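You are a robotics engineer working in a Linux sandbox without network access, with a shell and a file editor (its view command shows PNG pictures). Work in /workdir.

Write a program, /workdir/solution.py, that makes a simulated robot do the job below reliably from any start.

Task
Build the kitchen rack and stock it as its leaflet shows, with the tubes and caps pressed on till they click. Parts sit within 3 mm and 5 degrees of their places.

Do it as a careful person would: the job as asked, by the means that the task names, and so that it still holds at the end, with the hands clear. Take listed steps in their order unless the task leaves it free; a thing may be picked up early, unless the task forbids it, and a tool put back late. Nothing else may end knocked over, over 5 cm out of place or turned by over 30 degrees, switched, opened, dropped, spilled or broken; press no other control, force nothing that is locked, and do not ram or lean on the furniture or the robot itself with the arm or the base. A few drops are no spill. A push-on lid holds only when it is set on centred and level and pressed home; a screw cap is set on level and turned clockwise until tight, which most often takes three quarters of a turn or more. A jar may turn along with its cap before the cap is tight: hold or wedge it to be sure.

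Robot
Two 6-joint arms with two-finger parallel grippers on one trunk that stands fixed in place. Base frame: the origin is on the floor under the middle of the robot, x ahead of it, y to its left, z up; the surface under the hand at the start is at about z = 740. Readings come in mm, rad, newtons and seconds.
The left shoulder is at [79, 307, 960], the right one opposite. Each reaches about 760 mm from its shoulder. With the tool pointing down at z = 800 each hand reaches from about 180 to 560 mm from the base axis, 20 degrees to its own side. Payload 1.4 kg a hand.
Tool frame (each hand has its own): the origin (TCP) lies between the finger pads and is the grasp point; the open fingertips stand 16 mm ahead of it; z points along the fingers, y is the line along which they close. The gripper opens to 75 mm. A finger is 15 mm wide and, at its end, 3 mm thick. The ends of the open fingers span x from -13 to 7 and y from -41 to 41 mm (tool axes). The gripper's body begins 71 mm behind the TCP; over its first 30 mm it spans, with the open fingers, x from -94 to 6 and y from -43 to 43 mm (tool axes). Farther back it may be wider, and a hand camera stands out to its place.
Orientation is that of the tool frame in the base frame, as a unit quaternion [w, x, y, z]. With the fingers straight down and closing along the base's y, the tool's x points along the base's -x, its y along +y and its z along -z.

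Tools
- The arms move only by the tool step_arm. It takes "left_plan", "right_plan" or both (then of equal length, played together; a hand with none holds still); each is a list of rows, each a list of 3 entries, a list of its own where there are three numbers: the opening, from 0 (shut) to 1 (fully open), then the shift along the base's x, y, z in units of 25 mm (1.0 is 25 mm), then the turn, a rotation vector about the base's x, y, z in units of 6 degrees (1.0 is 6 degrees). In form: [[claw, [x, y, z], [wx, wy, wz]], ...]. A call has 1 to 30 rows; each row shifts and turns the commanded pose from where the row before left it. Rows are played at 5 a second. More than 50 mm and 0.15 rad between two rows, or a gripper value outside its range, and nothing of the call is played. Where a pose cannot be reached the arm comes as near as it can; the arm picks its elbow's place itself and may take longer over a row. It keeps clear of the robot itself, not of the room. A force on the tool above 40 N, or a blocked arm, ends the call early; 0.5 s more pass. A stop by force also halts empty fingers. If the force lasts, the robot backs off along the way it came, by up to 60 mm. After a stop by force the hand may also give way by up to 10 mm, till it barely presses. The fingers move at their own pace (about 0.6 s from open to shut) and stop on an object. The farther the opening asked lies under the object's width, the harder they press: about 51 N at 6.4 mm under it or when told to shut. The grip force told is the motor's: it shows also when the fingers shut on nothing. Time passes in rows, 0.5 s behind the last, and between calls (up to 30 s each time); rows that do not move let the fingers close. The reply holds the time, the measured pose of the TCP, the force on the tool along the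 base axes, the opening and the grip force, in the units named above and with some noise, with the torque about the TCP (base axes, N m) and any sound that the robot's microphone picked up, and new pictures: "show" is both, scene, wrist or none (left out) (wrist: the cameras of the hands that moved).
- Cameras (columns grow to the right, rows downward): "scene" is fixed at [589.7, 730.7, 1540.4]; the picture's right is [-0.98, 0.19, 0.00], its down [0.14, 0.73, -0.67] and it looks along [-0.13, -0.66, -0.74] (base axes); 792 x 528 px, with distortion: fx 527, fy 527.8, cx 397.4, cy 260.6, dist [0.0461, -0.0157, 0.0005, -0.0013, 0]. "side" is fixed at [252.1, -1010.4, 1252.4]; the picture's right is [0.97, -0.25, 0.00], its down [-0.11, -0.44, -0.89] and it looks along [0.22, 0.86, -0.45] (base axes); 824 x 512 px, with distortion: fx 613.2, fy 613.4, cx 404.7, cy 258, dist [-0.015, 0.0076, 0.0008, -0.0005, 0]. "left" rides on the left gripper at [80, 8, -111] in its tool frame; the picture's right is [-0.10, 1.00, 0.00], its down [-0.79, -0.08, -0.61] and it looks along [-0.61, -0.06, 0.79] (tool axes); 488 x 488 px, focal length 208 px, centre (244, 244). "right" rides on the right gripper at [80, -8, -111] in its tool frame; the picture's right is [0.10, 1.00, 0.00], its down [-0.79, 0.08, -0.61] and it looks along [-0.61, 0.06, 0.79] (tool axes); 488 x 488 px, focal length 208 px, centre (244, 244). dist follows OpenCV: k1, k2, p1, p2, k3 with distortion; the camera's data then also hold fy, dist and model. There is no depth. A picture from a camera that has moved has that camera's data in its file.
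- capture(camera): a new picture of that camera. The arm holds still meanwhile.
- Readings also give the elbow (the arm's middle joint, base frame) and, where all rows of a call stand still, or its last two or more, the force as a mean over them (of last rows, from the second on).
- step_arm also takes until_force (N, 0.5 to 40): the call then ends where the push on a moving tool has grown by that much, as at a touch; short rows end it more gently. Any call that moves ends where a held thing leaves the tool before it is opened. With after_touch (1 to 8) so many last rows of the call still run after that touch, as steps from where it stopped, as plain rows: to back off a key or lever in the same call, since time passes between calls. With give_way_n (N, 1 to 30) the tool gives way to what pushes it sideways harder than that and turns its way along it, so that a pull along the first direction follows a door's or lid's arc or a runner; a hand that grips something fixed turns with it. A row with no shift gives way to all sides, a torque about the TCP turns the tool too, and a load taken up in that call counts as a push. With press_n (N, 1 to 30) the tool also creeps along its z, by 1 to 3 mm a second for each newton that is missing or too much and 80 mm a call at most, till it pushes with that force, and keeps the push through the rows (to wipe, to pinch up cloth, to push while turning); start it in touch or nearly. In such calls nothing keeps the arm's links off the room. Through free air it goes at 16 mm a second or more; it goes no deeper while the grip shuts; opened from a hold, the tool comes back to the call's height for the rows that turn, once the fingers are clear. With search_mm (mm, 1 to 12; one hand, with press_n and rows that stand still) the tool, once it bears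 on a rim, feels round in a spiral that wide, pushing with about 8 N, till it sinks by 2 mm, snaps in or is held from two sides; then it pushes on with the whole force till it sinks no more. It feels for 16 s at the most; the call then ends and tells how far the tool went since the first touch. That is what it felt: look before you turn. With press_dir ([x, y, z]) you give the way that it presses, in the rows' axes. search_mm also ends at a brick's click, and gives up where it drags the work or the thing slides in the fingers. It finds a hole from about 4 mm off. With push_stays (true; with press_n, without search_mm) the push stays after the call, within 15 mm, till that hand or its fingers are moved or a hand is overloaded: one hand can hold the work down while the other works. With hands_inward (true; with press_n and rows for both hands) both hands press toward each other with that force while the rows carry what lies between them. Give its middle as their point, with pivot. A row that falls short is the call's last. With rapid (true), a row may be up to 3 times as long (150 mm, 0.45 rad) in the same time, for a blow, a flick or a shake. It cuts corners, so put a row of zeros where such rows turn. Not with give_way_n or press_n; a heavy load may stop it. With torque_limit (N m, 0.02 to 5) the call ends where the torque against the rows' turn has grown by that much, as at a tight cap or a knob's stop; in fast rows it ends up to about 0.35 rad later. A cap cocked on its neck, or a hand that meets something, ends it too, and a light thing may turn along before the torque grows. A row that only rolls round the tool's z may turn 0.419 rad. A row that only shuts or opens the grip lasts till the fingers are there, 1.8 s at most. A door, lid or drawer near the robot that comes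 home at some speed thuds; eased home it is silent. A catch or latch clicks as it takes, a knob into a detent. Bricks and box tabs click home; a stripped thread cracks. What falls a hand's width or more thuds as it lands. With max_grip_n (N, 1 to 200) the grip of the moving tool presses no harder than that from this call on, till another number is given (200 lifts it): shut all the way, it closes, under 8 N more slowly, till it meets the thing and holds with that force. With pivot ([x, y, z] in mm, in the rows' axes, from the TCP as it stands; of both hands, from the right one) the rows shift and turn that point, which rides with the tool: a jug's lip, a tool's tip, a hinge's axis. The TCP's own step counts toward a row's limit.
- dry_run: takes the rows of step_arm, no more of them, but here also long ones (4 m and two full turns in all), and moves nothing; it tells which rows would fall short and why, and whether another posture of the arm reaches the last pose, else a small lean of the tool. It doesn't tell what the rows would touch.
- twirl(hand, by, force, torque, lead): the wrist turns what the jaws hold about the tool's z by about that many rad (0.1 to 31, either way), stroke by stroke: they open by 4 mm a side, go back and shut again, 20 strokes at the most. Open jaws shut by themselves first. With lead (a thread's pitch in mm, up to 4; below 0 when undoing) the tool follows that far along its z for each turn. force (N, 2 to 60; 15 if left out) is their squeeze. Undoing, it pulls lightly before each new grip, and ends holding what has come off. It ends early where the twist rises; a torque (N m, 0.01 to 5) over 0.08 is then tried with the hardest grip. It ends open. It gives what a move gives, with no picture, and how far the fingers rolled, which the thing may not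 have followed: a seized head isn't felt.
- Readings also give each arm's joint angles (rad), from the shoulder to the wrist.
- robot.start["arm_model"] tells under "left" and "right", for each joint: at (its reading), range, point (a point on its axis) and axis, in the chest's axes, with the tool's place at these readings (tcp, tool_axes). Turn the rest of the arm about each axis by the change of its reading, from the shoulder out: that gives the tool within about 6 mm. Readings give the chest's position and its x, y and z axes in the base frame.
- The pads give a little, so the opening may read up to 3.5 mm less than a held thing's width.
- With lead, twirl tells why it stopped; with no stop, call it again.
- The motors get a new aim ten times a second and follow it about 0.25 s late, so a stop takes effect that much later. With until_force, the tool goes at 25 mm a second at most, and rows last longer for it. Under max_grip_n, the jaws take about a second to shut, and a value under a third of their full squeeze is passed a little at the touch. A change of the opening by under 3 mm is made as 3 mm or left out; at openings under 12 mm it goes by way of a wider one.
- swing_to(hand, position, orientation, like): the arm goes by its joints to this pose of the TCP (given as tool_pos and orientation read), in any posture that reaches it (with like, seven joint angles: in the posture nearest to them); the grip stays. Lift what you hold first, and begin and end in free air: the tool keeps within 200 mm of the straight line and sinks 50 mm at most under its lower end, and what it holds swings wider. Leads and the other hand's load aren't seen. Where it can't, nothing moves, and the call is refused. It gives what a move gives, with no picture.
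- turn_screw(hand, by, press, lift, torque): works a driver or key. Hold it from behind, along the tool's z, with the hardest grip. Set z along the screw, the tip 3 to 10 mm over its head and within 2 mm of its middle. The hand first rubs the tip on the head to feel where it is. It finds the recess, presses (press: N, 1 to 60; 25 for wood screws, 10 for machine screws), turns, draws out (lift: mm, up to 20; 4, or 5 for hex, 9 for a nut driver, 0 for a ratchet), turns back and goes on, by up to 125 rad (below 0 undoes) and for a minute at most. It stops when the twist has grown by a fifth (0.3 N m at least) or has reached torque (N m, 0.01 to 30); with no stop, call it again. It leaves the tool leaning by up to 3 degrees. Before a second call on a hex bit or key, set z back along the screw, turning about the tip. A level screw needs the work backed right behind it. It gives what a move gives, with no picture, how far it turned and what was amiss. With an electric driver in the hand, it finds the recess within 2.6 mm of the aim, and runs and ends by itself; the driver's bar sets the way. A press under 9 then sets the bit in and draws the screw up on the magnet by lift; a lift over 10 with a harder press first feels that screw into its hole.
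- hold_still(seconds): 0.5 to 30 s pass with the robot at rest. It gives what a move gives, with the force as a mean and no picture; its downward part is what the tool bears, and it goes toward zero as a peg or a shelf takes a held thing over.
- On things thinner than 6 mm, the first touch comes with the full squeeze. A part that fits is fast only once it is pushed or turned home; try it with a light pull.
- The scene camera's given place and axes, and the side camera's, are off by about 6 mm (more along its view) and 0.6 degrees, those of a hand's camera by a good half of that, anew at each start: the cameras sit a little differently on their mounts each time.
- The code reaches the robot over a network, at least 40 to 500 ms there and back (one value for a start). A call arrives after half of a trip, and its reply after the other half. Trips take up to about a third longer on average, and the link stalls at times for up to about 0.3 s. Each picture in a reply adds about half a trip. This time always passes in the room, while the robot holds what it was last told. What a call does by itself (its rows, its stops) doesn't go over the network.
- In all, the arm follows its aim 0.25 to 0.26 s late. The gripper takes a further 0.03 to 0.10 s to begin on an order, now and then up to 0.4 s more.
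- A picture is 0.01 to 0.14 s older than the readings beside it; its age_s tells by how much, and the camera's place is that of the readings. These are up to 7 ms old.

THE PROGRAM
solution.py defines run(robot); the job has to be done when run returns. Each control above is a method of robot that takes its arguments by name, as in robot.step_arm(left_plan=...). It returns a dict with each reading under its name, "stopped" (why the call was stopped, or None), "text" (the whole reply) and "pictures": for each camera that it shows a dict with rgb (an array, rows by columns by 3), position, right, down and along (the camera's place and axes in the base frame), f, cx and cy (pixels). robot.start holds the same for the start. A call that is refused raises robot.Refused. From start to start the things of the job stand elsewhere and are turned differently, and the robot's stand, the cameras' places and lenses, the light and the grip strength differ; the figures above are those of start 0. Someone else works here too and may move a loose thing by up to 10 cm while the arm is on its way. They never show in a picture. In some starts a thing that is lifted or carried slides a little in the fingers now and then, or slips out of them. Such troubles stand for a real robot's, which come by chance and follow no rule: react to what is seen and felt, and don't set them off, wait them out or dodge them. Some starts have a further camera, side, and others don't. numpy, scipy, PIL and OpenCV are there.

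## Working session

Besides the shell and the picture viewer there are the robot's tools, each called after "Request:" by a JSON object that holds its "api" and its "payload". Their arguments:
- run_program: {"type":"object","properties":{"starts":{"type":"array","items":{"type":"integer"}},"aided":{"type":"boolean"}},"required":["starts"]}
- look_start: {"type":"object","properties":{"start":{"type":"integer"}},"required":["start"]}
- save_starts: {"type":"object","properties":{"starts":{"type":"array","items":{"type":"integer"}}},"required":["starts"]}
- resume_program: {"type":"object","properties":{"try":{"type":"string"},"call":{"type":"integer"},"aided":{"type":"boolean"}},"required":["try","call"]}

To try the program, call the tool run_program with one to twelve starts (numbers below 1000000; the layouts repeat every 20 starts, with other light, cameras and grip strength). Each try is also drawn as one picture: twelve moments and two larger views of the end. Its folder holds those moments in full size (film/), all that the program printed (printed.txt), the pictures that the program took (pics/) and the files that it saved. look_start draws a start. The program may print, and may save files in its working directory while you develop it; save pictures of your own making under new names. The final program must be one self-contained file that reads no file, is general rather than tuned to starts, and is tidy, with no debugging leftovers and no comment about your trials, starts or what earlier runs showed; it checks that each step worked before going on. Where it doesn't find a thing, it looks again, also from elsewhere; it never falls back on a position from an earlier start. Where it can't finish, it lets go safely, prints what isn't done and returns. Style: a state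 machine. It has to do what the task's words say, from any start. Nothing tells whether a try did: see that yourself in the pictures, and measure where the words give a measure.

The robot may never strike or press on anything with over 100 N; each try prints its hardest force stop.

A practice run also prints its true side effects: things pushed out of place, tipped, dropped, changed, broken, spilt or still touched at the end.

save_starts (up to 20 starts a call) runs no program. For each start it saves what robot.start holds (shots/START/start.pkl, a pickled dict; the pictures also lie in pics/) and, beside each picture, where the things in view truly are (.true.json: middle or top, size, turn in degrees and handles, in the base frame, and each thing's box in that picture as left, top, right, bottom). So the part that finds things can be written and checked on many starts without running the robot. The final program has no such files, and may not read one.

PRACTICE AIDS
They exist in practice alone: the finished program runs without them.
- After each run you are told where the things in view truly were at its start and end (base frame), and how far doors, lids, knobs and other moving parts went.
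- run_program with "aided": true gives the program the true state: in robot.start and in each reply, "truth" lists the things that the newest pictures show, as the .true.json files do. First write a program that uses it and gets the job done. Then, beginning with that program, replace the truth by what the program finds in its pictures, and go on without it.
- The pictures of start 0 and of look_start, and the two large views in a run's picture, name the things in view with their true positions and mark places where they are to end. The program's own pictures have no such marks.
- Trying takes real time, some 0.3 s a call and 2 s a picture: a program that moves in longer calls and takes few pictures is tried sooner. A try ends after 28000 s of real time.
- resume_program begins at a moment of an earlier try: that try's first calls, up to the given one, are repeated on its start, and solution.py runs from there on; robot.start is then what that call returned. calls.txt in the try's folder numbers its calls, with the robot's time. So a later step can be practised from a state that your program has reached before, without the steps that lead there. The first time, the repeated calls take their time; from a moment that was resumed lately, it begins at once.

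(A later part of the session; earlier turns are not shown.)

```bash
cd /workdir; cat src/p4_arm.py src/p5_space.py src/p6_cell.py
```

```text
# ---------------------------------------------------------------- arms

class Arm:
    """One arm: its readings, its command, and the model of how the true pose departs from them."""

    def __init__(self, belief, name, readings):
        self.belief, self.name, self.side = belief, name, 1 if name == "left" else -1
        self.offsets = belief.add(np.array([1, 1, 1, 2, 2, 2]) * DEG, np.array([0, 0.4, 0, 0, 0, 0]) * DEG)
        self.waves = belief.add(np.full(12, 0.5 * DEG))
        self.backlash = belief.add(np.full(6, 0.08 * DEG), 0.08 * DEG)
        self.footing = belief.add(spread(6, 4, 0.6, 0.3), np.array([0, 0, 0, 0, -0.6 * DEG, 0]))
        self.rest = belief.add(self.REST)
        self.berth = shift(280, 520 * self.side, 1030) @ aimed(45 * DEG * self.side, 15 * DEG)
        self.q, self.lag, self.held, self.opening = None, np.zeros(6), None, -1
        self.fingers = Thing(belief, "fingers", None, frame(), spread(0.1, 0.1, 0.05, 0.05), self)
        self.read(readings)
        self.command, self.claw = self.reading, min(1.0, self.opening / FULL_OPENING)
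        right, along = np.array([-0.0977 * self.side, 0.9952, 0]), np.array([-0.61, -0.0597 * self.side, 0.7902])
        mount = frame(Rotation.from_matrix(np.c_[right, np.cross(along, right), along]).as_matrix(), (80.6, 8 * self.side, -110.6))
        self.camera = Thing(belief, name, None, mount, spread(2.5, 3.5, 0.4, 0.4), self)

    REST = spread(0.9, 0.9, 0.3, 0.3)

    def read(self, readings):
        w, x, y, z = readings[self.name + "_orientation"]
        self.reading = frame(Rotation.from_quat([x, y, z, w]).as_matrix(), readings[self.name + "_tool_pos"])
        self.force = np.array(readings.get(self.name + "_mean force", readings[self.name + "_ft_force"]), float)
        opening = readings[self.name + "_gripper_width"]
        if abs(opening - self.opening) > 0.25:
            self.opening, self.fingers.shape = opening, hand_shape(opening)
        q = joints_for(self.side, self.reading)[0]
        if self.q is not None and np.abs(q - self.q).max() > 0.0015:
            self.lag = np.clip(self.lag + (q - self.q) / (0.15 * DEG), -1, 1)
            keep = np.exp(-norm(q - self.q) / 0.8 - 0.04)
            belief = self.belief
            belief.x[self.rest] *= keep
            belief.P[self.rest] *= keep
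            belief.P[:, self.rest] *= keep
            belief.loosen(self.rest, self.REST * np.sqrt(1 - keep ** 2))
        self.q = q

    def joint_errors(self, q):
        x = self.belief.x
        return x[self.offsets] + x[self.waves][:6] * np.sin(q) + x[self.waves][6:] * np.cos(q) - x[self.backlash] * self.lag

    @property
    def foot(self):
        origin = shift(60, 300 * self.side, 920)
        return origin @ nudge(self.belief.x[self.footing]) @ inverse(origin)

    @property
    def links(self):
        return [self.foot @ T for T in link_frames(self.side, self.q + self.joint_errors(self.q))]

    @property
    def pose(self):
        """Where the tool truly is."""
        return self.tool_at(self.q)

    def tool_at(self, q):
        return self.foot @ link_frames(self.side, q + self.joint_errors(q))[-1] @ nudge(self.belief.x[self.rest])

    def jacobian(self):
        belief, signs = self.belief, (-self.side, 1, 1, 1, self.side, self.side)
        axes = np.array([s * adjoint(T)[:, 3 + k] for T, k, s in zip(self.links, (2, 1, 1, 1, 0, 2), signs)]).T
        J = belief.columns(self.offsets, axes)
        J[:, self.waves] = np.c_[axes * np.sin(self.q), axes * np.cos(self.q)]
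        J[:, self.backlash] = -axes * self.lag
        J[:, self.footing] = adjoint(shift(60, 300 * self.side, 920))
        J[:, self.rest] = adjoint(self.pose)
        return J

    def joints(self, tool):
        """Joint readings at which the tool truly has these poses, and the slack left there."""
        q, slack = joints_for(self.side, inverse(self.foot) @ tool @ inverse(nudge(self.belief.x[self.rest])))
        q = q - self.joint_errors(q - self.joint_errors(q))
        return q, np.minimum(slack, joint_slack(q))

    def reading_for(self, tool):
        return link_frames(self.side, self.joints(tool)[0])[-1]

    def balls(self, q, opening, load=None):
        """Places and radii of balls that fill the hand, the forearm and a load (shape, pose in the hand)."""
        hand = hand_balls(self.side, opening)
        if load is not None:
            hand = np.vstack([hand, np.c_[apply(load[1], load[0].balls[:, :3]), load[0].balls[:, 3]]])
        links = link_frames(self.side, q + self.joint_errors(q))
        places = [apply(self.tool_at(q), hand[:, :3]), apply(links[2], FOREARM_BALLS[:, :3]), apply(links[3], WRIST_BALLS[:, :3])]
        return np.concatenate(places, -2), np.r_[hand[:, 3], FOREARM_BALLS[:, 3], WRIST_BALLS[:, 3]]

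    @property
    def load(self):
        return None if self.held is None else (self.held.shape, self.held.local)


# ---------------------------------------------------------------- free space

ROBOT_STAND = Shape([block((-178, 178), (-440, 440), (780, 1020))], STEEL,
                    blocks=[(0, 0, 178, 440, 0, 780, 868), (60, 300, 70, 70, 70, 858, 1020)])
TRAVEL_FLOOR, UNSEEN_TOP = TABLE_Z + 58, TABLE_Z + 300


def on_grid(grid, places):
    """The values of a grid over the table, under these places."""
    at = (places[..., :2] - TABLE_GRID[0, 0, :2]) / GRID_STEP
    return map_coordinates(grid, np.moveaxis(at, -1, 0), order=1, mode="nearest")


class Space:
    """What an arm has to keep clear of: a floor, solids given as (shape, pose), the other arm's balls,
    and what may stand where the table was not seen, given as a grid of distances."""

    def __init__(self, solids, other_arm=None, to_unseen=None):
        self.solids = [(shape, inverse(pose)) for shape, pose in solids]
        self.other, self.to_unseen = other_arm, to_unseen

    def gaps(self, places, radii, table=True, within=40.0):
        """Each ball's distance from the nearest obstacle, where that is under the given reach."""
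        flat = places.reshape(-1, 3)
        size = np.broadcast_to(radii, places.shape[:-1]).ravel()
        nearest = flat[:, 2] - TRAVEL_FLOOR if table else np.full(len(flat), np.inf)
        low, high = flat.min(0) - within - size.max(), flat.max(0) + within + size.max()
        for shape, to_shape in self.solids:
            centre = -to_shape[:3, 3] @ to_shape[:3, :3]
            if norm(centre - np.clip(centre, low, high)) < shape.radius:
                local = flat @ to_shape[:3, :3].T + to_shape[:3, 3]
                near = np.flatnonzero(np.maximum(shape.low - local, local - shape.high).max(1) < within + size)
                nearest[near] = np.minimum(nearest[near], shape.distance(local[near]))
        if self.to_unseen is not None:
            nearest = np.minimum(nearest, outside(on_grid(self.to_unseen, flat), flat[:, 2] - UNSEEN_TOP))
        if self.other is not None:
            centres, sizes = self.other
            far, which = cKDTree(centres).query(flat, 3, distance_upper_bound=within + 110)
            nearest = np.minimum(nearest, (far - np.append(sizes, 0)[which]).min(1) - 15)
        return np.minimum(nearest - size, within).reshape(places.shape[:-1])


def joint_path(a, b, step):
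    """Joint angles from a to b, about step mm of the hand's way apart."""
    n = int(joint_distance(a, b) / step) + 2
    return a + np.linspace(0, 1, n)[:, None] * (b - a)


def joint_distance(a, b):
    return norm((a - b) * (550, 450, 380, 220, 200, 130))


def find_route(arm, goal, space, room, opening):
    """Joint angles to pass from where the arm is to the goal, with this much room but at the ends; or None."""
    rng = np.random.default_rng(room)
    nodes = [arm.q, goal]
    for end in (arm.q, goal):
        tool = arm.tool_at(end)
        inward = -unit((tool[:3, 3] - (60, 300 * arm.side, 0)) * (1, 1, 0))
        steps = [Z * up + inward * back for up, back in ((40, 0), (90, 20), (150, 50), (220, 110), (50, 70), (110, 140))]
        q, slack = arm.joints(moved(tool[None], np.array(steps + [-80 * tool[:3, 2]])))
        nodes += list(q[slack > 3])
    for _ in range(24):
        high = arm.q + rng.uniform(-0.2, 1.2, 6) * (goal - arm.q)
        high[1:3] = rng.uniform(-0.1, 0.8), rng.uniform(1.5, 2.2)
        high[3] = rng.uniform(-0.1, 0.1) + (arm.q[1:4].sum() + goal[1:4].sum()) / 2 - high[1:3].sum()
        nodes.append(np.clip(high, JOINT_LOW + 0.05, JOINT_HIGH - 0.05))
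    nodes = np.array(nodes)
    at_ends = space.gaps(*arm.balls(nodes[:2], opening, arm.load))
    upright = arm.held is not None and arm.held.shape.radius > 80

    def free(a, b):
        path = joint_path(nodes[a], nodes[b], 14)
        way = np.array([joint_distance(path, end) for end in nodes[:2]])
        need = np.minimum((at_ends[:, None] - 2 + room / 250 * way[..., None]).min(0), room)
        leans = upright and (arm.tool_at(path) @ arm.held.local)[:, 2, 2].min() < np.cos(40 * DEG)
        return not leans and (space.gaps(*arm.balls(path, opening, arm.load)) > need).all()

    cost, checked = joint_distance(nodes[:, None], nodes) + 60, set()
    for _ in range(300):
        length, before = dijkstra(cost, False, 1, return_predecessors=True)
        if length[0] > 1e5:
            break
        way = [0]
        while way[-1] != 1:
            way.append(before[way[-1]])
        for leg in zip(way, way[1:]):
            if leg not in checked and not free(*leg):
                cost[leg] = cost[leg[::-1]] = 1e6
                break
            checked.add(leg)
        else:
            return nodes[way]
    return None


# ---------------------------------------------------------------- moving and looking

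class Trouble(Exception):
    """A step did not go as planned; the state machine looks again and retries."""


def least_quality(kind):
    """Tubes mirror the table, so that some of their edges never show."""
    return 0.45 if family(kind) == "tube" else 0.5


def rows_of(arm, commands, hold=0):
    """Commanded poses as rows of steps that are short enough, followed by rows that stand still."""
    poses = [arm.command]
    for pose in commands:
        way = twist_of(inverse(poses[-1]) @ pose)
        poses += list(blend(poses[-1], pose, int(max(norm(way[:3]) / 48, norm(way[3:]) / 0.145)) + 1))
    poses += poses[-1:] * hold
    return [[arm.claw, ((b - a)[:3, 3] / 25).tolist(), (twist_of(b @ inverse(a))[3:] / (6 * DEG)).tolist()]
            for a, b in zip(poses, poses[1:])]


class Cell:
    """The robot with all it knows of the table."""

    def __init__(self, robot):
        self.robot, self.belief = robot, Belief()
        self.arms = [Arm(self.belief, name, robot.start) for name in ("left", "right")]
        self.parts, self.sounds, self.to_unseen = [], [], None
        self.table_colours = {arm.name: Picture(robot.start["pictures"][arm.name], arm.camera, USUAL_TABLE).true_table_colour(arm.fingers)
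                              for arm in self.arms}

    def other(self, arm):
        return self.arms[arm is self.arms[0]]

    def space(self, arm=None, without=(), more=()):
        """Obstacles; those for a moving arm include the other one as it stands."""
        solids = [(p.shape, p.pose) for p in self.parts if p not in without and (arm is None or p is not arm.held)]
        other = arm and self.other(arm)
        return Space([*solids, *more, (ROBOT_STAND, frame())], other and other.balls(other.q, other.opening), self.to_unseen)

    def play(self, arm, commands=(), claw=None, hold=0, show="none", **options):
        """Sends commanded poses to an arm, and takes in the readings."""
        arm.claw = arm.claw if claw is None else float(np.clip(claw / FULL_OPENING, 0, 1))
        rows = rows_of(arm, commands, hold)
        for first in range(0, len(rows), 30):
            last = first + 30 >= len(rows)
            reply = self.robot.step_arm(**{arm.name + "_plan": rows[first:first + 30]}, show=show if last else "none", **options)
            for each in self.arms:
                each.read(reply)
            self.sounds.append(str(reply.get("heard", "")))
            if reply["stopped"] or f"{arm.name} hand out of reach" in reply["text"]:
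                arm.command = arm.reading
                return reply
        arm.command = [arm.command, *commands][-1]
        return reply

    def reaches(self, arm, commands):
        return "fall short" not in self.robot.dry_run(**{arm.name + "_plan": rows_of(arm, commands)})["text"]

    def glide(self, arm, pose, step=15.0, **options):
        """A straight move; the command keeps the lead that it has on the soft joints."""
        goal = arm.reading_for(pose)
        goal = frame(goal[:3, :3] @ arm.reading[:3, :3].T @ arm.command[:3, :3], (goal - arm.reading + arm.command)[:3, 3])
        way = twist_of(inverse(arm.command) @ goal)
        n = int(max(norm(way[:3]), 200 * norm(way[3:])) / step) + 1
        ends = np.r_[8 * np.arange(1, n), 8 * n - np.array([3, 1, 0] if n > 1 else [0])] - 1
        return self.play(arm, blend(arm.command, goal, 8 * n)[ends], **options)

    def settle(self, arm, pose, tolerance=1.0, tries=4):
        """Small corrections in free air, until the hand is at the pose."""
        for _ in range(tries):
            miss = twist_of(inverse(arm.pose) @ pose)
            if np.hypot(norm(miss[:3]), 50 * norm(miss[3:])) < tolerance:
                break
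            self.glide(arm, pose, hold=1)

    def travel(self, arm, pose, claw=None):
        """A long move by a free way; the fingers go to a new opening where they have room for it."""
        widest = max(arm.opening, claw or 0)
        routes = (find_route(arm, arm.joints(pose)[0], self.space(arm), room, widest) for room in (30, 20, 12, 6))
        route = next((route for route in routes if route is not None), None)
        if route is None:
            raise Trouble(f"no free way for the {arm.name} arm")
        path = np.vstack([arm.q] + [joint_path(a, b, 2)[1:] for a, b in zip(route, route[1:])])
        tools = link_frames(arm.side, path)[-1]
        turn = norm(np.diff(tools[:, :3, :3], axis=0).reshape(-1, 9)) / 2 ** 0.5
        way = np.cumsum(np.r_[0, np.maximum(norm(np.diff(tools[:, :3, 3], axis=0)), turn * 340)])
        top, stops = 38.0 if arm.held is None else 28.0, [way[-1]]
        while stops[-1] > 0:
            stops.append(stops[-1] - min(top, 4 + 0.7 * (way[-1] - stops[-1]), 10 + 0.5 * stops[-1]))
        rows = np.unique(np.searchsorted(way, stops))
        legs = [(rows, None)]
        if claw is not None and abs(claw - arm.claw * FULL_OPENING) > 1:
            space = self.space(arm)
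            room = np.min([space.gaps(*arm.balls(path[rows], w), table=False, within=20).min(1) for w in (0, widest / 2, widest)], 0)
            at = room.argmax()
            legs = [(rows[:at + 1], None), (np.r_[rows[at], rows[at], rows[at:]], claw)]
        arm.command = arm.reading
        if any(self.play(arm, tools[leg], opening)["stopped"] for leg, opening in legs) or norm((arm.pose - pose)[:3, 3]) > 40:
            raise Trouble(f"the {arm.name} arm was stopped on its way")

    def picture(self, reply, camera):
        return Picture(reply["pictures"][camera.kind], camera, self.table_colours[camera.kind])

    def screens(self, thing):
        """Whatever may hide the thing."""
        others = [p for p in self.parts if norm(p.place - thing.place) < 420] + [arm.fingers for arm in self.arms]
        return [(p.shape, p.pose) for p in others if p is not thing]

    def fit(self, picture, thing, slip=None, axes=np.eye(4)):
        """Fits a thing to a picture; where that goes badly and a slip of this size explains it, the slip is taken as real.

        What is on the rack slips only with the whole rack."""
        fit = Fit(picture, thing, self.screens(thing))
        least, whole = least_quality(thing.kind), thing
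        while isinstance(whole.parent, Thing):
            whole = whole.parent
        if slip is not None and fit.count > 0 and (fit.quality < least + 0.15 or fit.surprise > 3.5):
            before = self.belief.P[whole.at, whole.at].copy()
            whole.loosen(slip, axes)
            other = Fit(picture, thing, self.screens(thing))
            well_seen = other.count > max(12, thing.shape.radius / 3 * (whole.parent is None))
            if well_seen and other.quality > max(least + 0.1, fit.quality + 0.12 - 0.03 * fit.surprise):
                fit = other
            else:
                self.belief.P[whole.at, whole.at] = before
        fit.good = fit.quality > least and fit.surprise < 6
        return fit

    def measure(self, picture, thing, slip=None, axes=np.eye(4)):
        """Takes in a thing's fit to a picture if it is good."""
        fit = self.fit(picture, thing, slip, axes)
        if fit.good:
            fit.accept()
        return fit.good

    def look(self, arm, hold=2):
        return self.picture(self.play(arm, hold=hold, show="wrist"), arm.camera)

    def idle(self, arm):
        """Whether the arm is parked."""
        return norm(arm.pose[:3, 3] - arm.berth[:3, 3]) < 40

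    def park(self, arm):
        """Takes an arm up and out of the other's way."""
        if not self.idle(arm):
            self.travel(arm, arm.berth)

    def view(self, arm, target, distance, toward):
        """Takes a picture of a place from well above the table, looking as nearly along the given way as the arm can."""
        azimuth, tilt, roll = np.mgrid[0:360:30, 0:61:10, 0:360:30].reshape(3, -1) * DEG
        sight = frame(p=target) @ aimed(azimuth, tilt) @ spin(2, roll)
        tools = sight @ shift(z=-distance) @ spin(0, -22 * DEG) @ inverse(arm.camera.local)
        q, slack = arm.joints(tools)
        cost = angle_between(sight[:, :3, 2], toward) / DEG + joint_distance(q, arm.q) / 40 + 12 * np.abs(q[:, 5])
        order = [i for i in np.argsort(cost) if slack[i] > 15 and tools[i, 2, 3] > TABLE_Z + 120][:150]
        if order:
            self.park(self.other(arm))
            places, radii = arm.balls(q[order], FULL_OPENING, arm.load)
            free = (self.space(arm).gaps(places, radii) > 25).all(1) & (places[..., 2] - radii > TABLE_Z + 95).all(1)
            if free.any():
                self.travel(arm, tools[order[free.argmax()]], FULL_OPENING if arm.held is None else None)
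                return self.look(arm)
        raise Trouble(f"the {arm.name} arm can't look there")
```

```bash
cd /workdir; cat src/p6z_scout.py src/p7_plan.py
```

```text
# ---------------------------------------------------------------- keeping track of the parts

STOCK = {"base": 1, "orange shelf": 1, "pink box": 1, "blue box": 1, "yellow box": 1, "beige shelf": 1,
         "cap": 4, "long tube": 4, "short tube": 4}
UNKNOWN = (300, 60)
OVERVIEWS = [(300, 380, 20, 10), (480, 380, 25, 22), (500, 230, -20, 25), (320, 180, -15, 8)]


class Part(Thing):
    """A part of the job, with the evidence that it is there and, for a tube, that it is a long one."""

    def __init__(self, belief, kind, pose):
        super().__init__(belief, kind, SHAPES[kind], pose, lying_doubt(kind, pose, *UNKNOWN))
        self.sightings, self.longness = 1, 0.0

    @property
    def sure(self):
        return self.sightings >= 2 and (family(self.kind) != "tube" or abs(self.longness) > 1.1)

    @property
    def middle(self):
        return apply(self.pose, self.shape.middle[None])[0]


class Scout(Cell):
    """Finds the parts on the table, and finds them again when they have moved."""

    def __init__(self, robot):
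        super().__init__(robot)
        self.bare, self.last_seen, self.rng = np.zeros(TABLE_GRID.shape[:2]), [], np.random.default_rng(0)
        self.probe = Thing(self.belief, "probe", None, frame(), np.ones(6))
        for arm in self.arms:
            self.measure(self.picture(robot.start, arm.camera), arm.fingers)

    @property
    def loose(self):
        return [p for p in self.parts if p.parent is None]

    @property
    def rack(self):
        return next(p for p in self.parts if p.kind == "base")

    def carried_by(self, tray):
        return [p for p in self.parts if p.parent is tray]

    def lacking(self):
        return [kind for kind, n in STOCK.items() if sum(p.kind == kind and p.sure for p in self.parts) < n]

    def lose(self, part):
        self.parts.remove(part)
        self.last_seen.append(part.middle)

    def colours(self, picture, kind, but=None):
        others = [p for p in self.parts if p is not but] + [arm.fingers for arm in self.arms]
        return Colours(picture, kind, picture.covered(others))

    def review(self, picture, part):
        """Checks a loose part against a picture: True if it is seen, False if it is gone, None if that can't be told."""
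        if norm(part.place - picture.camera.place) > 650 or self.carried_by(part):
            return None
        fit = self.fit(picture, part, lying_doubt(part.kind, part.pose, 10, 8))
        if fit.count == 0:
            return None
        verdict = self.colours(picture, part.kind, part).judge(picture.camera.pose @ fit.pose)
        if fit.good and verdict.filled > (0.45, 0.2, 0.08)[part.sure + int(fit.quality > 0.65)]:
            fit.accept()
            part.sightings = min(part.sightings + (verdict.in_view > 0.5), 3)
            if family(part.kind) == "tube" and verdict.in_view > 0.75 and abs(part.longness) < 2.5:
                self.weigh_length(picture, part)
            return True
        if verdict.in_view < 0.7 or (part.sure and fit.quality > (0.35 if verdict.filled > 0.2 else 0.55)):
            return None
        part.sightings = min(part.sightings - 1, 1)
        if part.sightings <= 0 or verdict.filled < 0.2:
            self.lose(part)
        return False

    def weigh_length(self, picture, tube):
        """Adds what the colours and the edges at a tube's ends tell of its length."""
        vote, poses = self.colours(picture, tube.kind, tube).tube_lengths(tube.pose)
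        vote = 0.6 * (vote - 0.15)
        for sign, (kind, pose) in zip((1, -1), poses.items()):
            self.probe.shape = SHAPES[kind]
            self.probe.put(pose, lying_doubt(kind, pose, 3, 3))
            fit = Fit(picture, self.probe, self.screens(tube))
            for end in (1, -1) if fit.count else ():
                weight = fit.outline.weight * (end * fit.outline.points[:, 2] > SHAPES[kind].high[2] - 0.01)
                vote += sign * 1.3 * weight @ (fit.met - 0.4) / max(weight.sum(), 2)
        tube.longness += np.clip(vote, -1, 1)
        kind = "long tube" if tube.longness > 0 else "short tube"
        if kind != tube.kind:
            tube.kind, tube.shape = kind, SHAPES[kind]
            tube.put(poses[kind], lying_doubt(kind, poses[kind], *UNKNOWN))
            self.first_fit(picture, tube).accept()

    def first_fit(self, picture, thing):
        return Fit(picture, thing, self.screens(thing), roughly_there=True)

    def discover(self, picture, kind, rest):
        """Takes up the parts of a kind that lie in this way in the picture and are not yet known."""
        colours, probe = self.colours(picture, kind), self.probe
        small = colours.shape.radius < 60
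        for _, pose in colours.guesses(rest, 12 if small else 3):
            if self.space().gaps(apply(pose, colours.shape.middle[None]), 0, table=False)[0] < 6:
                continue
            if family(kind) == "tube":
                vote, poses = colours.tube_lengths(pose)
                kind = "long tube" if vote > 0 else "short tube"
                pose = poses[kind]
            probe.shape = SHAPES[kind]
            probe.put(pose, lying_doubt(kind, pose, *UNKNOWN))
            fit = self.first_fit(picture, probe)
            verdict = self.colours(picture, kind).judge(picture.camera.pose @ fit.pose)
            if small:
                found = fit.quality > (0.72 if kind == "cap" else 0.5) and verdict.filled > 0.55 and verdict.worst_border > 0.35
            else:
                found = fit.quality > 0.68 and verdict.worst_filled > 0.5
            if found and verdict.in_view > (0.75 if small else 0.55):
                part = Part(self.belief, kind, pose)
                self.parts.append(part)
                self.first_fit(picture, part).accept()
                if family(kind) == "tube":
                    self.weigh_length(picture, part)
                if not small:
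                    break

    def scan(self, picture, odd=False):
        """Takes in all that a picture shows of the table; odd also looks for parts that have fallen over."""
        for part in sorted(self.loose, key=lambda p: (not p.sure, -p.shape.radius)):
            self.review(picture, part)
        picture.silhouettes.clear()
        for kind in dict.fromkeys(k.replace("long", "short") for k in self.lacking()):
            for rest in ways_to_lie(kind)[:None if odd else 1]:
                self.discover(picture, kind, rest)
        local = apply(inverse(picture.camera.pose), TABLE_GRID)
        clear = picture.wood * ~picture.covered([arm.fingers for arm in self.arms])
        self.bare = np.maximum(self.bare, picture.lookup(clear, local) * (norm(local) < 800))

    def inspect(self, target, distance, lean, odd=False):
        """Scans a picture of a place, taken from a side that is chosen by chance."""
        toward = aimed(self.rng.uniform(0, 2 * np.pi), lean * DEG)[:3, 2]
        for arm in sorted(self.arms, key=lambda arm: -arm.side * (target[1] + self.rng.normal() * 50)):
            with contextlib.suppress(Trouble):
                return self.scan(self.view(arm, target, distance, toward), odd)

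    def overview(self):
        """Scans the whole table from above."""
        for arm, (x, y, azimuth, tilt) in itertools.product(self.arms, OVERVIEWS):
            with contextlib.suppress(Trouble):
                self.park(self.other(arm))
                self.travel(arm, shift(x, y * arm.side, 1005) @ aimed(azimuth * arm.side * DEG, tilt * DEG))
                self.scan(self.look(arm))

    def survey(self):
        """Looks again, and from elsewhere, until every part is known for sure."""
        places = [np.array([x, y, TABLE_Z]) for y in (420, 150, -420, -150) for x in (360, 620)]
        asked = collections.Counter()
        for attempt in range(30):
            lacking = [family(kind) for kind in self.lacking()]
            if not lacking:
                break
            for kind in "long tube", "short tube":
                tubes = [p for p in self.loose if p.kind == kind and p.sure]
                if sum(p.kind == kind and p.sure for p in self.parts) > STOCK[kind] and "tube" in lacking:
                    min(tubes, key=lambda p: abs(p.longness)).longness *= 0.1
            unsure = [p for p in self.loose if not p.sure and family(p.kind) in lacking and asked[p] < 3]
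            if unsure:
                asked[unsure[0]] += 1
                self.inspect(unsure[0].middle, 290, 20)
            elif self.last_seen and asked[None] < 3:
                asked[None] += 1
                self.inspect(self.last_seen[-1] * (1, 1, 0) + Z * TABLE_Z, 330, 20, odd=True)
            else:
                asked["table"] += 1
                self.inspect(places[asked["table"] % len(places)] + self.rng.normal(size=3) * (40, 60, 0), 330, 20, odd=True)
        self.last_seen.clear()
        for part in self.loose:
            if not part.sure and part.kind not in self.lacking():
                self.parts.remove(part)

    def find_rack(self, tray):
        """Seeks the rack around where it stood, by the edges of its top tray."""
        base, stood, doubt = self.rack, self.rack.local, spread(12, 0.2, 0.05, 10)

        def fit_at(offset):
            base.put(moved(stood, (*offset, 0)), doubt)
            return Fit(picture, tray, self.screens(tray))

        for arm in sorted(self.arms, key=lambda arm: -arm.side * tray.place[1]):
            with contextlib.suppress(Trouble):
                picture = self.view(arm, tray.middle, 300, -Z)
                offsets = list(itertools.product(range(-120, 121, 30), repeat=2))
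                fit = fit_at(offsets[np.argmax([(fit.quality - 0.4) * fit.count for fit in map(fit_at, offsets)])])
                if fit.count > 50 and fit.quality > 0.65:
                    return fit.accept()
                base.put(stood, doubt)

    def map_table(self):
        """Works out how far each place is from where the table has not been seen, and from where something may stand."""
        covered = Space([(p.shape, p.pose) for p in self.parts]).gaps(TABLE_GRID + 14 * Z, 0, table=False) < 12
        self.bare = np.maximum(self.bare, covered)
        doubtful = cv2.morphologyEx(cv2.medianBlur(np.uint8(self.bare < 0.6), 5), cv2.MORPH_OPEN, np.ones((7, 7), np.uint8)) > 0
        self.to_edge = distance_transform_edt(~doubtful) * GRID_STEP
        far = doubtful & ((TABLE_GRID[..., 0] > 600) | (np.abs(TABLE_GRID[..., 1]) > 680))
        self.to_unseen = (distance_transform_edt(~far) - distance_transform_edt(far)) * GRID_STEP + 20
# ---------------------------------------------------------------- choosing grips

HOVER = 45.0
HALF_TURN = spin(2, np.array([0, np.pi]))
FIRM_PRESS, MOST_LEAD = 38, 105

# The leaflet: each step's part, the tray that it goes on, and its places there.
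STEPS = [("long tube", "base", PEGS + 60.5 * Z), ("blue box", "base", [TRAY_FLOOR * Z]), ("beige shelf", "base", [103 * Z]),
         ("short tube", "beige shelf", PEGS + 48 * Z), ("pink box", "beige shelf", [TRAY_FLOOR * Z]),
         ("orange shelf", "beige shelf", [78 * Z]), ("cap", "orange shelf", PEGS + TRAY_RIM * Z),
         ("yellow box", "orange shelf", [TRAY_FLOOR * Z])]


def clicks(kind):
    """Whether a part of this kind is pressed onto a peg."""
    return family(kind) in ("tube", "cap")


def rack_at(site):
    """For each step, the poses that its parts have in a rack whose base has this pose."""
    poses = {"base": [site]}
    for kind, tray, places in STEPS:
        poses[kind] = [poses[tray][0] @ shift(*place) for place in places]
    return poses


def rack_before(site, kind):
    """The solids that stand while a part of this kind is fetched."""
    poses = rack_at(site)
    built = list(poses)[:list(poses).index(kind) + clicks(kind)]
    return [(SHAPES[k], pose) for k in built for pose in poses[k]]


def pinch(point, turn, down, reach):
    """The tool's pose with its pads on a point and its fingertips reach mm further down."""
    dx, _, dz = down @ turn[:3, :3]
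    lowest = max(7 * dx, -4.7 * dx) + FINGERTIP * dz
    from_tip = (dx + FINGERTIP * dz - lowest + reach) / (dx / 4 + dz)
    return shift(*point) @ turn @ shift(from_tip / 4 - 1, 0, from_tip - FINGERTIP)


class Grips:
    """The ways to hold one kind of part, as poses of the tool in the part's axes, each with a cost."""

    def __init__(self, kind):
        shape, self.family = SHAPES[kind], family(kind)
        top, rows = shape.high[2], []
        if self.family == "tube":
            self.width, self.opening = 2 * TUBE_RADIUS, 40.0
            for lean, at in itertools.product((-28, -22, -15, 0, 15, 30, 40, 48, 55), (0, top - 24, top - 14)):
                if lean < 10 or at == 0:
                    rows.append(((0, 0, at), aimed(0, (90 + lean) * DEG), X, 8.0, at / 30))
        elif self.family == "cap":
            self.width, self.opening = 2 * CAP_RADIUS, 42.0
            rows = [((0, 0, 12), aimed(0, lean * DEG), -Z, 9.0 - 3 * (lean > 50), abs(lean - 25) / 40)
                    for lean in (-10, 0, 10, 20, 30, 38, 44, 48, 52, 55)]
        elif self.family == "box":
            self.width, self.opening = BOX_WIDTH, FULL_OPENING
            for lean, at in itertools.product((-25, -12, 0, 12, 25, 35, 45, 52, 60), (0, -20, -45)):
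                rows.append(((at, 0, top - 14), aimed(0, lean * DEG), -Z, 15.0, (at / 22) ** 2 + abs(lean) / 90))
        else:
            self.width, self.opening = TRAY_WALL, 20.0
            a, b = np.array(TRAY_HALF) - TRAY_WALL / 2
            for lean, side in itertools.product((-20, 0, 15, 30, 40, 48, 55), (1, -1)):
                turn = aimed(0, lean * DEG)
                rows += [((at, side * b, 13), turn, -Z, 7.0, (at / 30) ** 2) for at in (0, -25, -50)]
                rows += [((side * a, at, 13), spin(2, np.pi / 2) @ turn, -Z, 7.0, 0.7 + (at / 25) ** 2) for at in (0, -20)]
        self.points = np.array([row[0] for row in rows], float)
        self.poses = np.array([pinch(*row[:4]) for row in rows])
        self.costs = np.array([row[4] for row in rows])

    def alike(self, upright):
        """Turns that leave the part looking the same."""
        round_about = spin(2, np.arange(0, 360, 12) * DEG)
        if self.family == "tube":
            over = spin(0, np.array([0, np.pi]))
            return (over[:, None] @ round_about).reshape(-1, 4, 4) if upright else over
        return round_about if self.family == "cap" else HALF_TURN

    def slants(self, picking):
        """Ways to meet the part, as (turn, opening, cost); a tube met out of square turns into line as the fingers shut."""
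        found = [(frame(), self.opening, 0)]
        if clicks(self.family):
            found.append((frame(), self.width + 9, 2))
        if self.family == "tube" and picking:
            found += [(spin(0, s * a * DEG), opening, cost) for a, opening, cost in ((15, 55, 2), (30, 68, 4), (45, 75, 8)) for s in (1, -1)]
        return found

    def tools(self, pose, slant):
        """The tool's poses for every symmetry and grip, with the part at the pose."""
        about = frame(p=self.points)
        return pose @ self.alike(abs(pose[2, 2]) > 0.7)[:, None] @ (about @ slant @ inverse(about) @ self.poses)


GRIPS = {kind: Grips(kind) for kind in SHAPES}


def hazard(arm, tools, opening, width, space, target, pressing, least_slack):
    """How tight it is to lower the hand to each pose, and to press there; infinite where it can't be done."""
    q, slack = arm.joints(tools)
    slack = np.minimum(slack, arm.joints(moved(tools, Z * HOVER * 0.7))[1] + 3)
    cost = np.where(slack > least_slack, 5 * (1 - np.minimum(slack, 40) / 40) ** 2, np.inf)
    if pressing and (able := np.isfinite(cost)).any():
        pressed = bearing_down(arm.side, q[able], np.zeros(3), FIRM_PRESS)
        lead = norm((link_frames(arm.side, pressed)[-1] - tools[able])[:, :3, 3])
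        from_stand = Space([(ROBOT_STAND, frame())]).gaps(*arm.balls(pressed, width), table=False).min(1)
        cost[able] += np.where((from_stand > 5) & (joint_slack(pressed) > 0), np.maximum(lead - MOST_LEAD + 20, 0) / 14, np.inf)
    if (able := np.isfinite(cost)).any():
        places, radii = arm.balls(q[able], opening)
        finger = np.arange(len(radii)) < 2 * len(FINGER_BALLS)
        tip = finger & (radii < 4)
        on_the_way = places + Z * np.array([0, 14, 28, HOVER])[:, None, None, None]
        shut = arm.balls(q[able], min(opening, width))[0]
        room = space.gaps(np.concatenate([on_the_way, shut[None]]), radii, table=False, within=22).min(0) + 6 * tip
        room = np.minimum(room, places[..., 2] - radii - TABLE_Z + np.where(tip, 20, 4 * finger)).min(1)
        own = target.gaps(places, radii, table=False, within=5)
        fits = (own > np.where(finger, 0.5, 4)).all(1) & ((places[..., 2] - radii).min(1) > TABLE_Z + 0.8) & (room > 7)
        cost[able] += np.where(fits, 6 * (1 - np.minimum(room, 20) / 20) ** 2, np.inf)
    return cost


class Stance:
    """For each grip, an arm's best way to a part at a pose: its cost, and the tool's pose in the part's axes."""

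    def __init__(self, arm, kind, pose, space, picking=False, pressing=False, least_slack=4.0):
        grips = GRIPS[kind]
        self.arm, self.pose, n = arm, pose, len(grips.costs)
        self.cost, self.local, self.opening = np.full(n, np.inf), np.zeros((n, 4, 4)), np.zeros(n)
        target = Space([(SHAPES[kind], pose)])
        for slant, opening, extra in grips.slants(picking and abs(pose[2, 2]) < 0.7):
            tools, worth = grips.tools(pose, slant), np.flatnonzero(self.cost > extra)
            cost = hazard(arm, tools[:, worth], opening, grips.width, space, target, pressing, least_slack) + extra
            if pressing:
                camera_above_peg = (tools[:, worth] @ arm.camera.local)[..., 2, 3] - pose[2, 3] - SHAPES[kind].low[2]
                cost += np.interp(camera_above_peg, (-20, 0, 25), (8, 4, 0))
            for column, g in enumerate(worth):
                best = cost[:, column].argmin()
                if cost[best, column] < self.cost[g]:
                    self.cost[g], self.local[g], self.opening[g] = cost[best, column], inverse(pose) @ tools[best, g], opening
```

```bash
cd /workdir; cat src/p7z_planner.py src/p9_job.py
```

```text
# ---------------------------------------------------------------- deciding what to move where

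Move = collections.namedtuple("Move", "cost part arm grip hold opening goal turn release tray place")
Tow = collections.namedtuple("Tow", "cost box arm along hook way swept")
FINGERTIP_POINT = np.array([1, 0, FINGERTIP])
BOX_FRICTION_RADIUS = 94.0


def shoulder(arm):
    return np.array([60, 300 * arm.side, TABLE_Z])


def cheapest(moves):
    return min((move for move in moves if np.isfinite(move.cost)), key=lambda move: move.cost, default=None)


def clearance(space, shape, poses, within=40.0):
    """How far a solid is from all else, at each of these poses."""
    return space.gaps(apply(poses, shape.balls[:, :3]), shape.balls[:, 3], table=False, within=within).min(-1)


def dragged(pose, point, step, count):
    """The poses of a box that is drawn along by one of its points."""
    poses, c2 = [], BOX_FRICTION_RADIUS ** 2
    for _ in range(count):
        p = (pose[:3, :3] @ point) * (1, 1, 0)
        v = (c2 * step + p * (p @ step)) / (c2 + p @ p)
        pose = frame(p=pose[:3, 3] + v) @ spin(2, np.cross(p, v)[2] / c2) @ frame(pose[:3, :3])
        poses.append(pose)
    return np.array(poses)


class Planner:
    """Works out the next move from where the parts are."""

    def __init__(self, cell):
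        self.cell, self.site, self.failures = cell, None, collections.Counter()
        self.slot_stances, self.checked, self.bad_sites = {}, {}, []

    def part(self, kind):
        return next(p for p in self.cell.parts if p.kind == kind)

    @property
    def stock(self):
        """The parts that are yet to go on the rack."""
        return [p for p in self.cell.loose if p.kind != "base" and p.sure]

    def open_places(self, kind, tray, places):
        taken = [p.local[:3, 3] for p in self.cell.parts if p.kind == kind and p.parent is not None]
        return [place for place in places if all(norm(place - t) > 30 for t in taken)]

    def next_step(self):
        return next((step for step in STEPS if self.open_places(*step)), None)

    def pickings(self, part, space=None, pose=None, least_slack=4.0):
        space, pose = space or self.cell.space(without=[part]), part.pose if pose is None else pose
        return [Stance(arm, part.kind, pose, space, picking=True, least_slack=least_slack) for arm in self.cell.arms]

    def join(self, part, picking, placing, tray=None, place=None):
        """The best move that takes a part and sets it down in one grip; what has failed before costs more."""
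        grips = GRIPS[part.kind]
        cost = picking.cost + placing.cost + grips.costs + [3 * self.failures[part, picking.arm, g] for g in range(len(grips.costs))]
        g = cost.argmin()
        return Move(cost[g] + self.failures[part, picking.arm] + self.cell.idle(picking.arm), part, picking.arm, g,
                    picking.local[g], picking.opening[g], placing.pose, placing.local[g] @ inverse(grips.poses[g]), placing.opening[g], tray, place)

    def choose_site(self):
        """A place that both arms reach well, with few parts on it and room behind it."""
        base = self.part("base")
        x, y, turn = np.meshgrid(np.arange(340, 481, 10), np.arange(-140, 141, 10), (-10, 0, 10, 80, 90, 100))
        sites = (shift(x, y) @ spin(2, turn * DEG) @ ways_to_lie("base")[0]).reshape(-1, 4, 4)
        pegs, sideways = apply(sites, PEGS)[..., 0], np.abs(sites[:, 1, 3])
        cost = (np.maximum(275 - pegs.min(1), 0) / 20 + np.maximum(pegs.max(1) - 460, 0) / 25
                + np.maximum(sideways + 0.8 * pegs.max(1) - 465, 0) / 20 + sideways / 150)
        for site in self.bad_sites:
            cost += np.interp(norm(sites[:, :3, 3] - site[:3, 3]), (30, 90), (6, 0))
        for part in self.stock:
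            gap = (base.shape.distance(apply(inverse(sites) @ part.pose, part.shape.balls[:, :3])) - part.shape.balls[:, 3]).min(1)
            cost += np.interp(gap, (18, 22, 70), (2, 0.9, 0)) * (1 + 3 * (family(part.kind) == "shelf"))
        self.settle_on(sites[cost.argmin()])

    def settle_on(self, site):
        """Notes how the arms can reach each place in a rack that stands there."""
        self.site, self.checked = site, {}
        for kind, poses in rack_at(site).items():
            others = [[s for s in rack_before(site, kind) if norm(s[1][:3, 3] - pose[:3, 3]) > 1] for pose in poses]
            self.slot_stances[kind] = [[Stance(arm, kind, pose, Space(solids + [(ROBOT_STAND, frame())]), pressing=clicks(kind))
                                        for arm in self.cell.arms] for pose, solids in zip(poses, others)]

    def fetching_cost(self, part, pose):
        """How hard it will be to bring a part from this pose to its worst place, with the rack as high as it is by then."""
        order = [step[0] for step in STEPS]
        gone = [p for p in self.cell.parts if p is part or p not in self.stock or order.index(p.kind) <= order.index(part.kind)]
        pickings = self.pickings(part, self.cell.space(without=gone, more=rack_before(self.site, part.kind)), pose, 16)
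        return max(min((a.cost + b.cost + GRIPS[part.kind].costs).min() for a, b in zip(pickings, placings))
                   for placings in self.slot_stances[part.kind])

    def awkward(self):
        """The parts that have to be brought closer or into the open before the rack grows."""
        for part in self.stock:
            if part not in self.checked or norm(self.checked[part][0] - part.place) > 8:
                self.checked[part] = part.place, self.fetching_cost(part, part.pose)
        return [p for p in self.stock if self.checked[p][1] > 14]

    def in_the_way(self, shape, poses, margin):
        """The loose parts that a solid at these poses would come close to."""
        return [p for p in self.stock if clearance(Space([(p.shape, p.pose)]), shape, poses).min() < margin]

    def put_aside(self, part, keep_free=()):
        """A move to a free spot from which the part can later be fetched; None if there is none."""
        cell, shape = self.cell, part.shape
        pickings = [p for p in self.pickings(part) if np.isfinite(p.cost).any()]
        space = cell.space(without=[part], more=[(SHAPES["base"], self.site), *keep_free])
        spots, options = TABLE_GRID[8:60:3, ::3].reshape(-1, 3), []
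        spots = spots[on_grid(cell.to_edge, spots) > shape.radius + 35]
        for picking in pickings:
            away = spots - shoulder(picking.arm)
            near = (norm(away) > 250) & (norm(away) < 560) & (np.abs(heading(away)) < 65 * DEG)
            for turn in (0,) if part.kind == "cap" else (0, 35 * DEG, -35 * DEG, 90 * DEG):
                poses = frame(p=spots[near] * (1, 1, 0)) @ spin(2, heading(away[near]) + turn) @ ways_to_lie(part.kind)[0]
                room = clearance(space, shape, poses, 80)
                from_rack = clearance(Space([(SHAPES["base"], self.site)]), shape, poses, 130)
                cost = ((80 - room) / 10 + (130 - from_rack) / 20 + np.maximum(norm(away[near]) - 430, 0) / 40 + 2 * abs(turn)
                        + norm(poses[:, :3, 3] - part.place) / 200 + picking.cost.min() + cell.idle(picking.arm))
                options += [(c, picking, pose) for c, r, pose in zip(cost, room, poses) if r > 18]
        tried, moves = [], []
        for cost, picking, pose in sorted(options, key=lambda option: option[0]):
            if len(tried) < 40 and len(moves) < 4 and all(norm((pose - t)[:3] * (40, 40, 40, 1)).sum() > 45 for t in tried):
                tried.append(pose)
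                move = self.join(part, picking, Stance(picking.arm, part.kind, pose, cell.space(without=[part])))
                if np.isfinite(move.cost) and (later := self.fetching_cost(part, pose)) < 10:
                    moves.append(move._replace(cost=move.cost + cost + later))
        return cheapest(moves)

    def set_base(self):
        """The move that brings the base to its site, or makes room for that; None if there is none."""
        base, blockers = self.part("base"), self.in_the_way(SHAPES["base"], self.site[None], 18)
        if blockers:
            return self.clear_away(blockers)
        space = self.cell.space(without=[base])
        return cheapest(self.join(base, picking, Stance(picking.arm, "base", self.site, space))
                        for picking in self.pickings(base)) or self.make_room(base)

    def mount(self):
        """The best move for the leaflet's next step, far places first."""
        kind, tray, places = self.next_step()
        tray, moves = self.part(tray), []
        parts = [p for p in self.stock if p.kind == kind]
        pickings = [self.pickings(p) for p in parts]
        for place in self.open_places(kind, tray, places):
            goal = tray.pose @ shift(*place)
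            for i, arm in enumerate(self.cell.arms):
                placing = Stance(arm, kind, goal, self.cell.space(without=parts[:len(parts) == 1]), pressing=clicks(kind))
                moves += [self.join(p, picking[i], placing, tray, place) for p, picking in zip(parts, pickings)]
        return cheapest(move._replace(cost=move.cost - move.goal[0, 3] / 100 + 2 * self.failures[kind, tuple(move.place)]) for move in moves)

    def tow(self, box):
        """A way to hook a box by its far edge and draw it to where it can be gripped; None if there is none."""
        cell, tows = self.cell, []
        fixed = Space([(p.shape, p.pose) for p in cell.parts if p not in self.stock])
        out = np.sign(box.pose[0, 1])
        for arm, along in itertools.product(cell.arms, (-78, -60, -40, -20, 0, 20, 40, 60, 78)):
            edge = np.array([along, out * BOX_WIDTH / 2, box.shape.high[2]])
            at = apply(box.pose, edge[None])[0]
            azimuth = heading(at - shoulder(arm))
            tilt, roll = np.meshgrid((50, 54, 58, 62, 66, 70), (-90, 90))
            turns = (aimed(azimuth, tilt * DEG) @ spin(2, roll * DEG)).reshape(-1, 4, 4)
            past = spin(2, azimuth)[:3, 0] * 9 - Z * (1 + 9 / np.tan(tilt.ravel() * DEG))[:, None]
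            hooks = frame(p=at + past) @ turns @ shift(*-FINGERTIP_POINT)
            q, slack = arm.joints(hooks)
            room = Space([(p.shape, p.pose) for p in cell.parts if p is not box]).gaps(*arm.balls(q, 0), table=False).min(1)
            effort = np.where((slack > 2) & (room > 8), (tilt.ravel() - 50) / 4 + np.maximum(20 - slack, 0) / 4 + np.maximum(25 - room, 0) / 5, np.inf)
            if np.isinf(effort.min()):
                continue
            hook = hooks[effort.argmin()]
            for aside in (-30, -15, 0, 15, 30):
                step = -10 * spin(2, azimuth + aside * DEG)[:3, 0]
                slant = angle_between(step, -out * box.pose[:3, 1])
                poses = dragged(box.pose, edge, step, 26)
                hand = arm.balls(arm.joints(moved(hook[None], step * np.arange(1, 27)[:, None]))[0], 0)
                free = np.logical_and.accumulate((clearance(fixed, box.shape, poses) > 12) & (fixed.gaps(*hand, table=False).min(1) > 8))
                reach = np.max([a.joints(poses[:, None, None] @ GRIPS[box.kind].tools(frame(), frame()))[1] for a in cell.arms], (0, 2, 3))
                good = np.flatnonzero(free & (reach > 35))
                if slant < 40 * DEG and len(good):
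                    swept = poses[:good[0] + 1]
                    cost = effort.min() + len(swept) / 3 + abs(along) / 40 + (slant / DEG / 20) ** 2 + abs(aside) / 20
                    tows.append(Tow(cost + 4 * len(set(self.in_the_way(box.shape, swept, 14)) - {box}) + self.failures[box, arm, along],
                                    box, arm, along, inverse(box.pose) @ hook, step * len(swept), swept))
        return cheapest(tows)

    def note_failure(self, move):
        if isinstance(move, Tow):
            self.failures[move.box, move.arm, move.along] += 2
        else:
            self.failures.update([(move.part, move.arm, move.grip), (move.part, move.arm)])
            if move.tray is not None:
                self.failures[move.part.kind, tuple(move.place)] += 1

    def clear_away(self, parts, keep_free=()):
        """The best move that puts one of these parts aside; None if there is none."""
        return next(filter(None, (self.put_aside(part, keep_free) for part in sorted(parts, key=lambda p: p.shape.radius))), None)

    def make_room(self, part):
        return self.clear_away(set(self.in_the_way(part.shape, part.pose[None], 35)) - {part}, [(part.shape, part.pose)])

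    def gather(self):
        """A move that brings an awkward part closer, or makes room for that; None if there is no need or no way."""
        for part in sorted(self.awkward(), key=lambda p: p.shape.radius):
            move = self.put_aside(part)
            if move is None and family(part.kind) == "box" and (move := self.tow(part)):
                blockers = set(self.in_the_way(part.shape, move.swept, 14)) - {part}
                if blockers:
                    move = self.clear_away(blockers, [(part.shape, pose) for pose in move.swept[::3]])
            if move is not None:
                return move
        return None

    def next_move(self):
        """What to do next; None if no way is seen."""
        base = self.part("base")
        if self.site is None:
            self.choose_site()
        off_site = norm(base.place - self.site[:3, 3]) + 120 * norm(np.cross(base.pose[:3, 0], self.site[:3, 0]))
        if off_site > 35 and not self.cell.carried_by(base):
            move = self.set_base()
            if move is None:
                self.bad_sites.append(self.site)
                self.site = None
            return move
        if off_site > 8:
            self.settle_on(base.pose)
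        move = self.gather() or self.mount()
        if move is None:
            self.checked.clear()
            needed = [p for p in self.stock if p.kind == self.next_step()[0]]
            move = self.gather() or next(filter(None, map(self.make_room, needed)), None)
        return move
# ---------------------------------------------------------------- the state machine

MOST_TROUBLES, MOST_MOVES = 30, 70


class Job:
    """Each state is a method that does its work, checks it and returns the next state."""

    def __init__(self, robot):
        self.cell = Handler(robot)
        self.plan = Planner(self.cell)
        self.move, self.unfound = None, set()
        self.troubles = self.moves = 0

    def run(self):
        state = self.look_around
        while state is not None:
            state = self.step(state)

    def step(self, state):
        try:
            return state()
        except (Trouble, self.cell.robot.Refused) as trouble:
            print(f"{state.__name__}: {trouble}")
            self.troubles += 1
            return self.recover if self.troubles < MOST_TROUBLES else self.give_up

    def look_around(self):
        self.cell.overview()
        return self.find_parts

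    def find_parts(self):
        self.cell.survey()
        self.cell.map_table()
        self.unfound = set(self.cell.lacking())
        return self.choose

    def choose(self):
        step = self.plan.next_step()
        if step is None:
            return self.finish
        if not self.unfound.issuperset(self.cell.lacking()):
            return self.find_parts
        if "base" in self.unfound or all(p.kind != step[0] for p in self.plan.stock):
            self.troubles += MOST_TROUBLES // 4
            raise Trouble("not found: " + ", ".join(sorted(self.unfound)))
        self.move, self.moves = self.plan.next_move(), self.moves + 1
        if self.moves > MOST_MOVES:
            return self.give_up
        if self.move is None:
            raise Trouble(f"no way to bring a {step[0]}")
        return self.tow if isinstance(self.move, Tow) else self.take

    def tow(self):
        self.cell.drag(self.move)
        return self.choose

    def take(self):
        self.cell.take(self.move)
        return self.bring

    def bring(self):
        self.cell.bring(self.move)
        return self.fit

    def fit(self):
        cell, move = self.cell, self.move
        pressed = move.tray is not None and clicks(move.part.kind)
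        for _ in range(3):
            if cell.press_on(move) if pressed else cell.lower(move):
                return self.release
            cell.line_up(move)
        raise Trouble(f"the {move.part.kind} does not go home")

    def release(self):
        move = self.move
        self.cell.release(move)
        if move.tray is not None and not self.cell.in_place(move):
            move.part.put(move.part.pose, spread(4, 3, 0.5, 2))
            raise Trouble(f"the {move.part.kind} is off its place")
        self.move = None
        return self.choose

    def recover(self):
        cell = self.cell
        if self.move is not None:
            self.plan.note_failure(self.move)
            self.move = None
        for arm in cell.arms:
            cell.free_hand(arm)
        if cell.astray is not None:
            cell.find_rack(cell.astray)
            cell.astray = None
        return self.find_parts

    def finish(self):
        for arm in self.cell.arms:
            self.cell.park(arm)
        print("The rack is built and stocked.")

    def give_up(self):
        cell = self.cell
        for arm in cell.arms:
            with contextlib.suppress(Trouble, cell.robot.Refused):
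                cell.free_hand(arm)
            with contextlib.suppress(Trouble, cell.robot.Refused):
                if arm.held is not None:
                    cell.set_down(arm)
                cell.park(arm)
        undone = [f"{len(places)} x {step[0]}" for step in STEPS if (places := self.plan.open_places(*step))]
        print("Not done: " + ", ".join(undone) if undone else "The rack is built and stocked.")


def run(robot):
    Job(robot).run()
```

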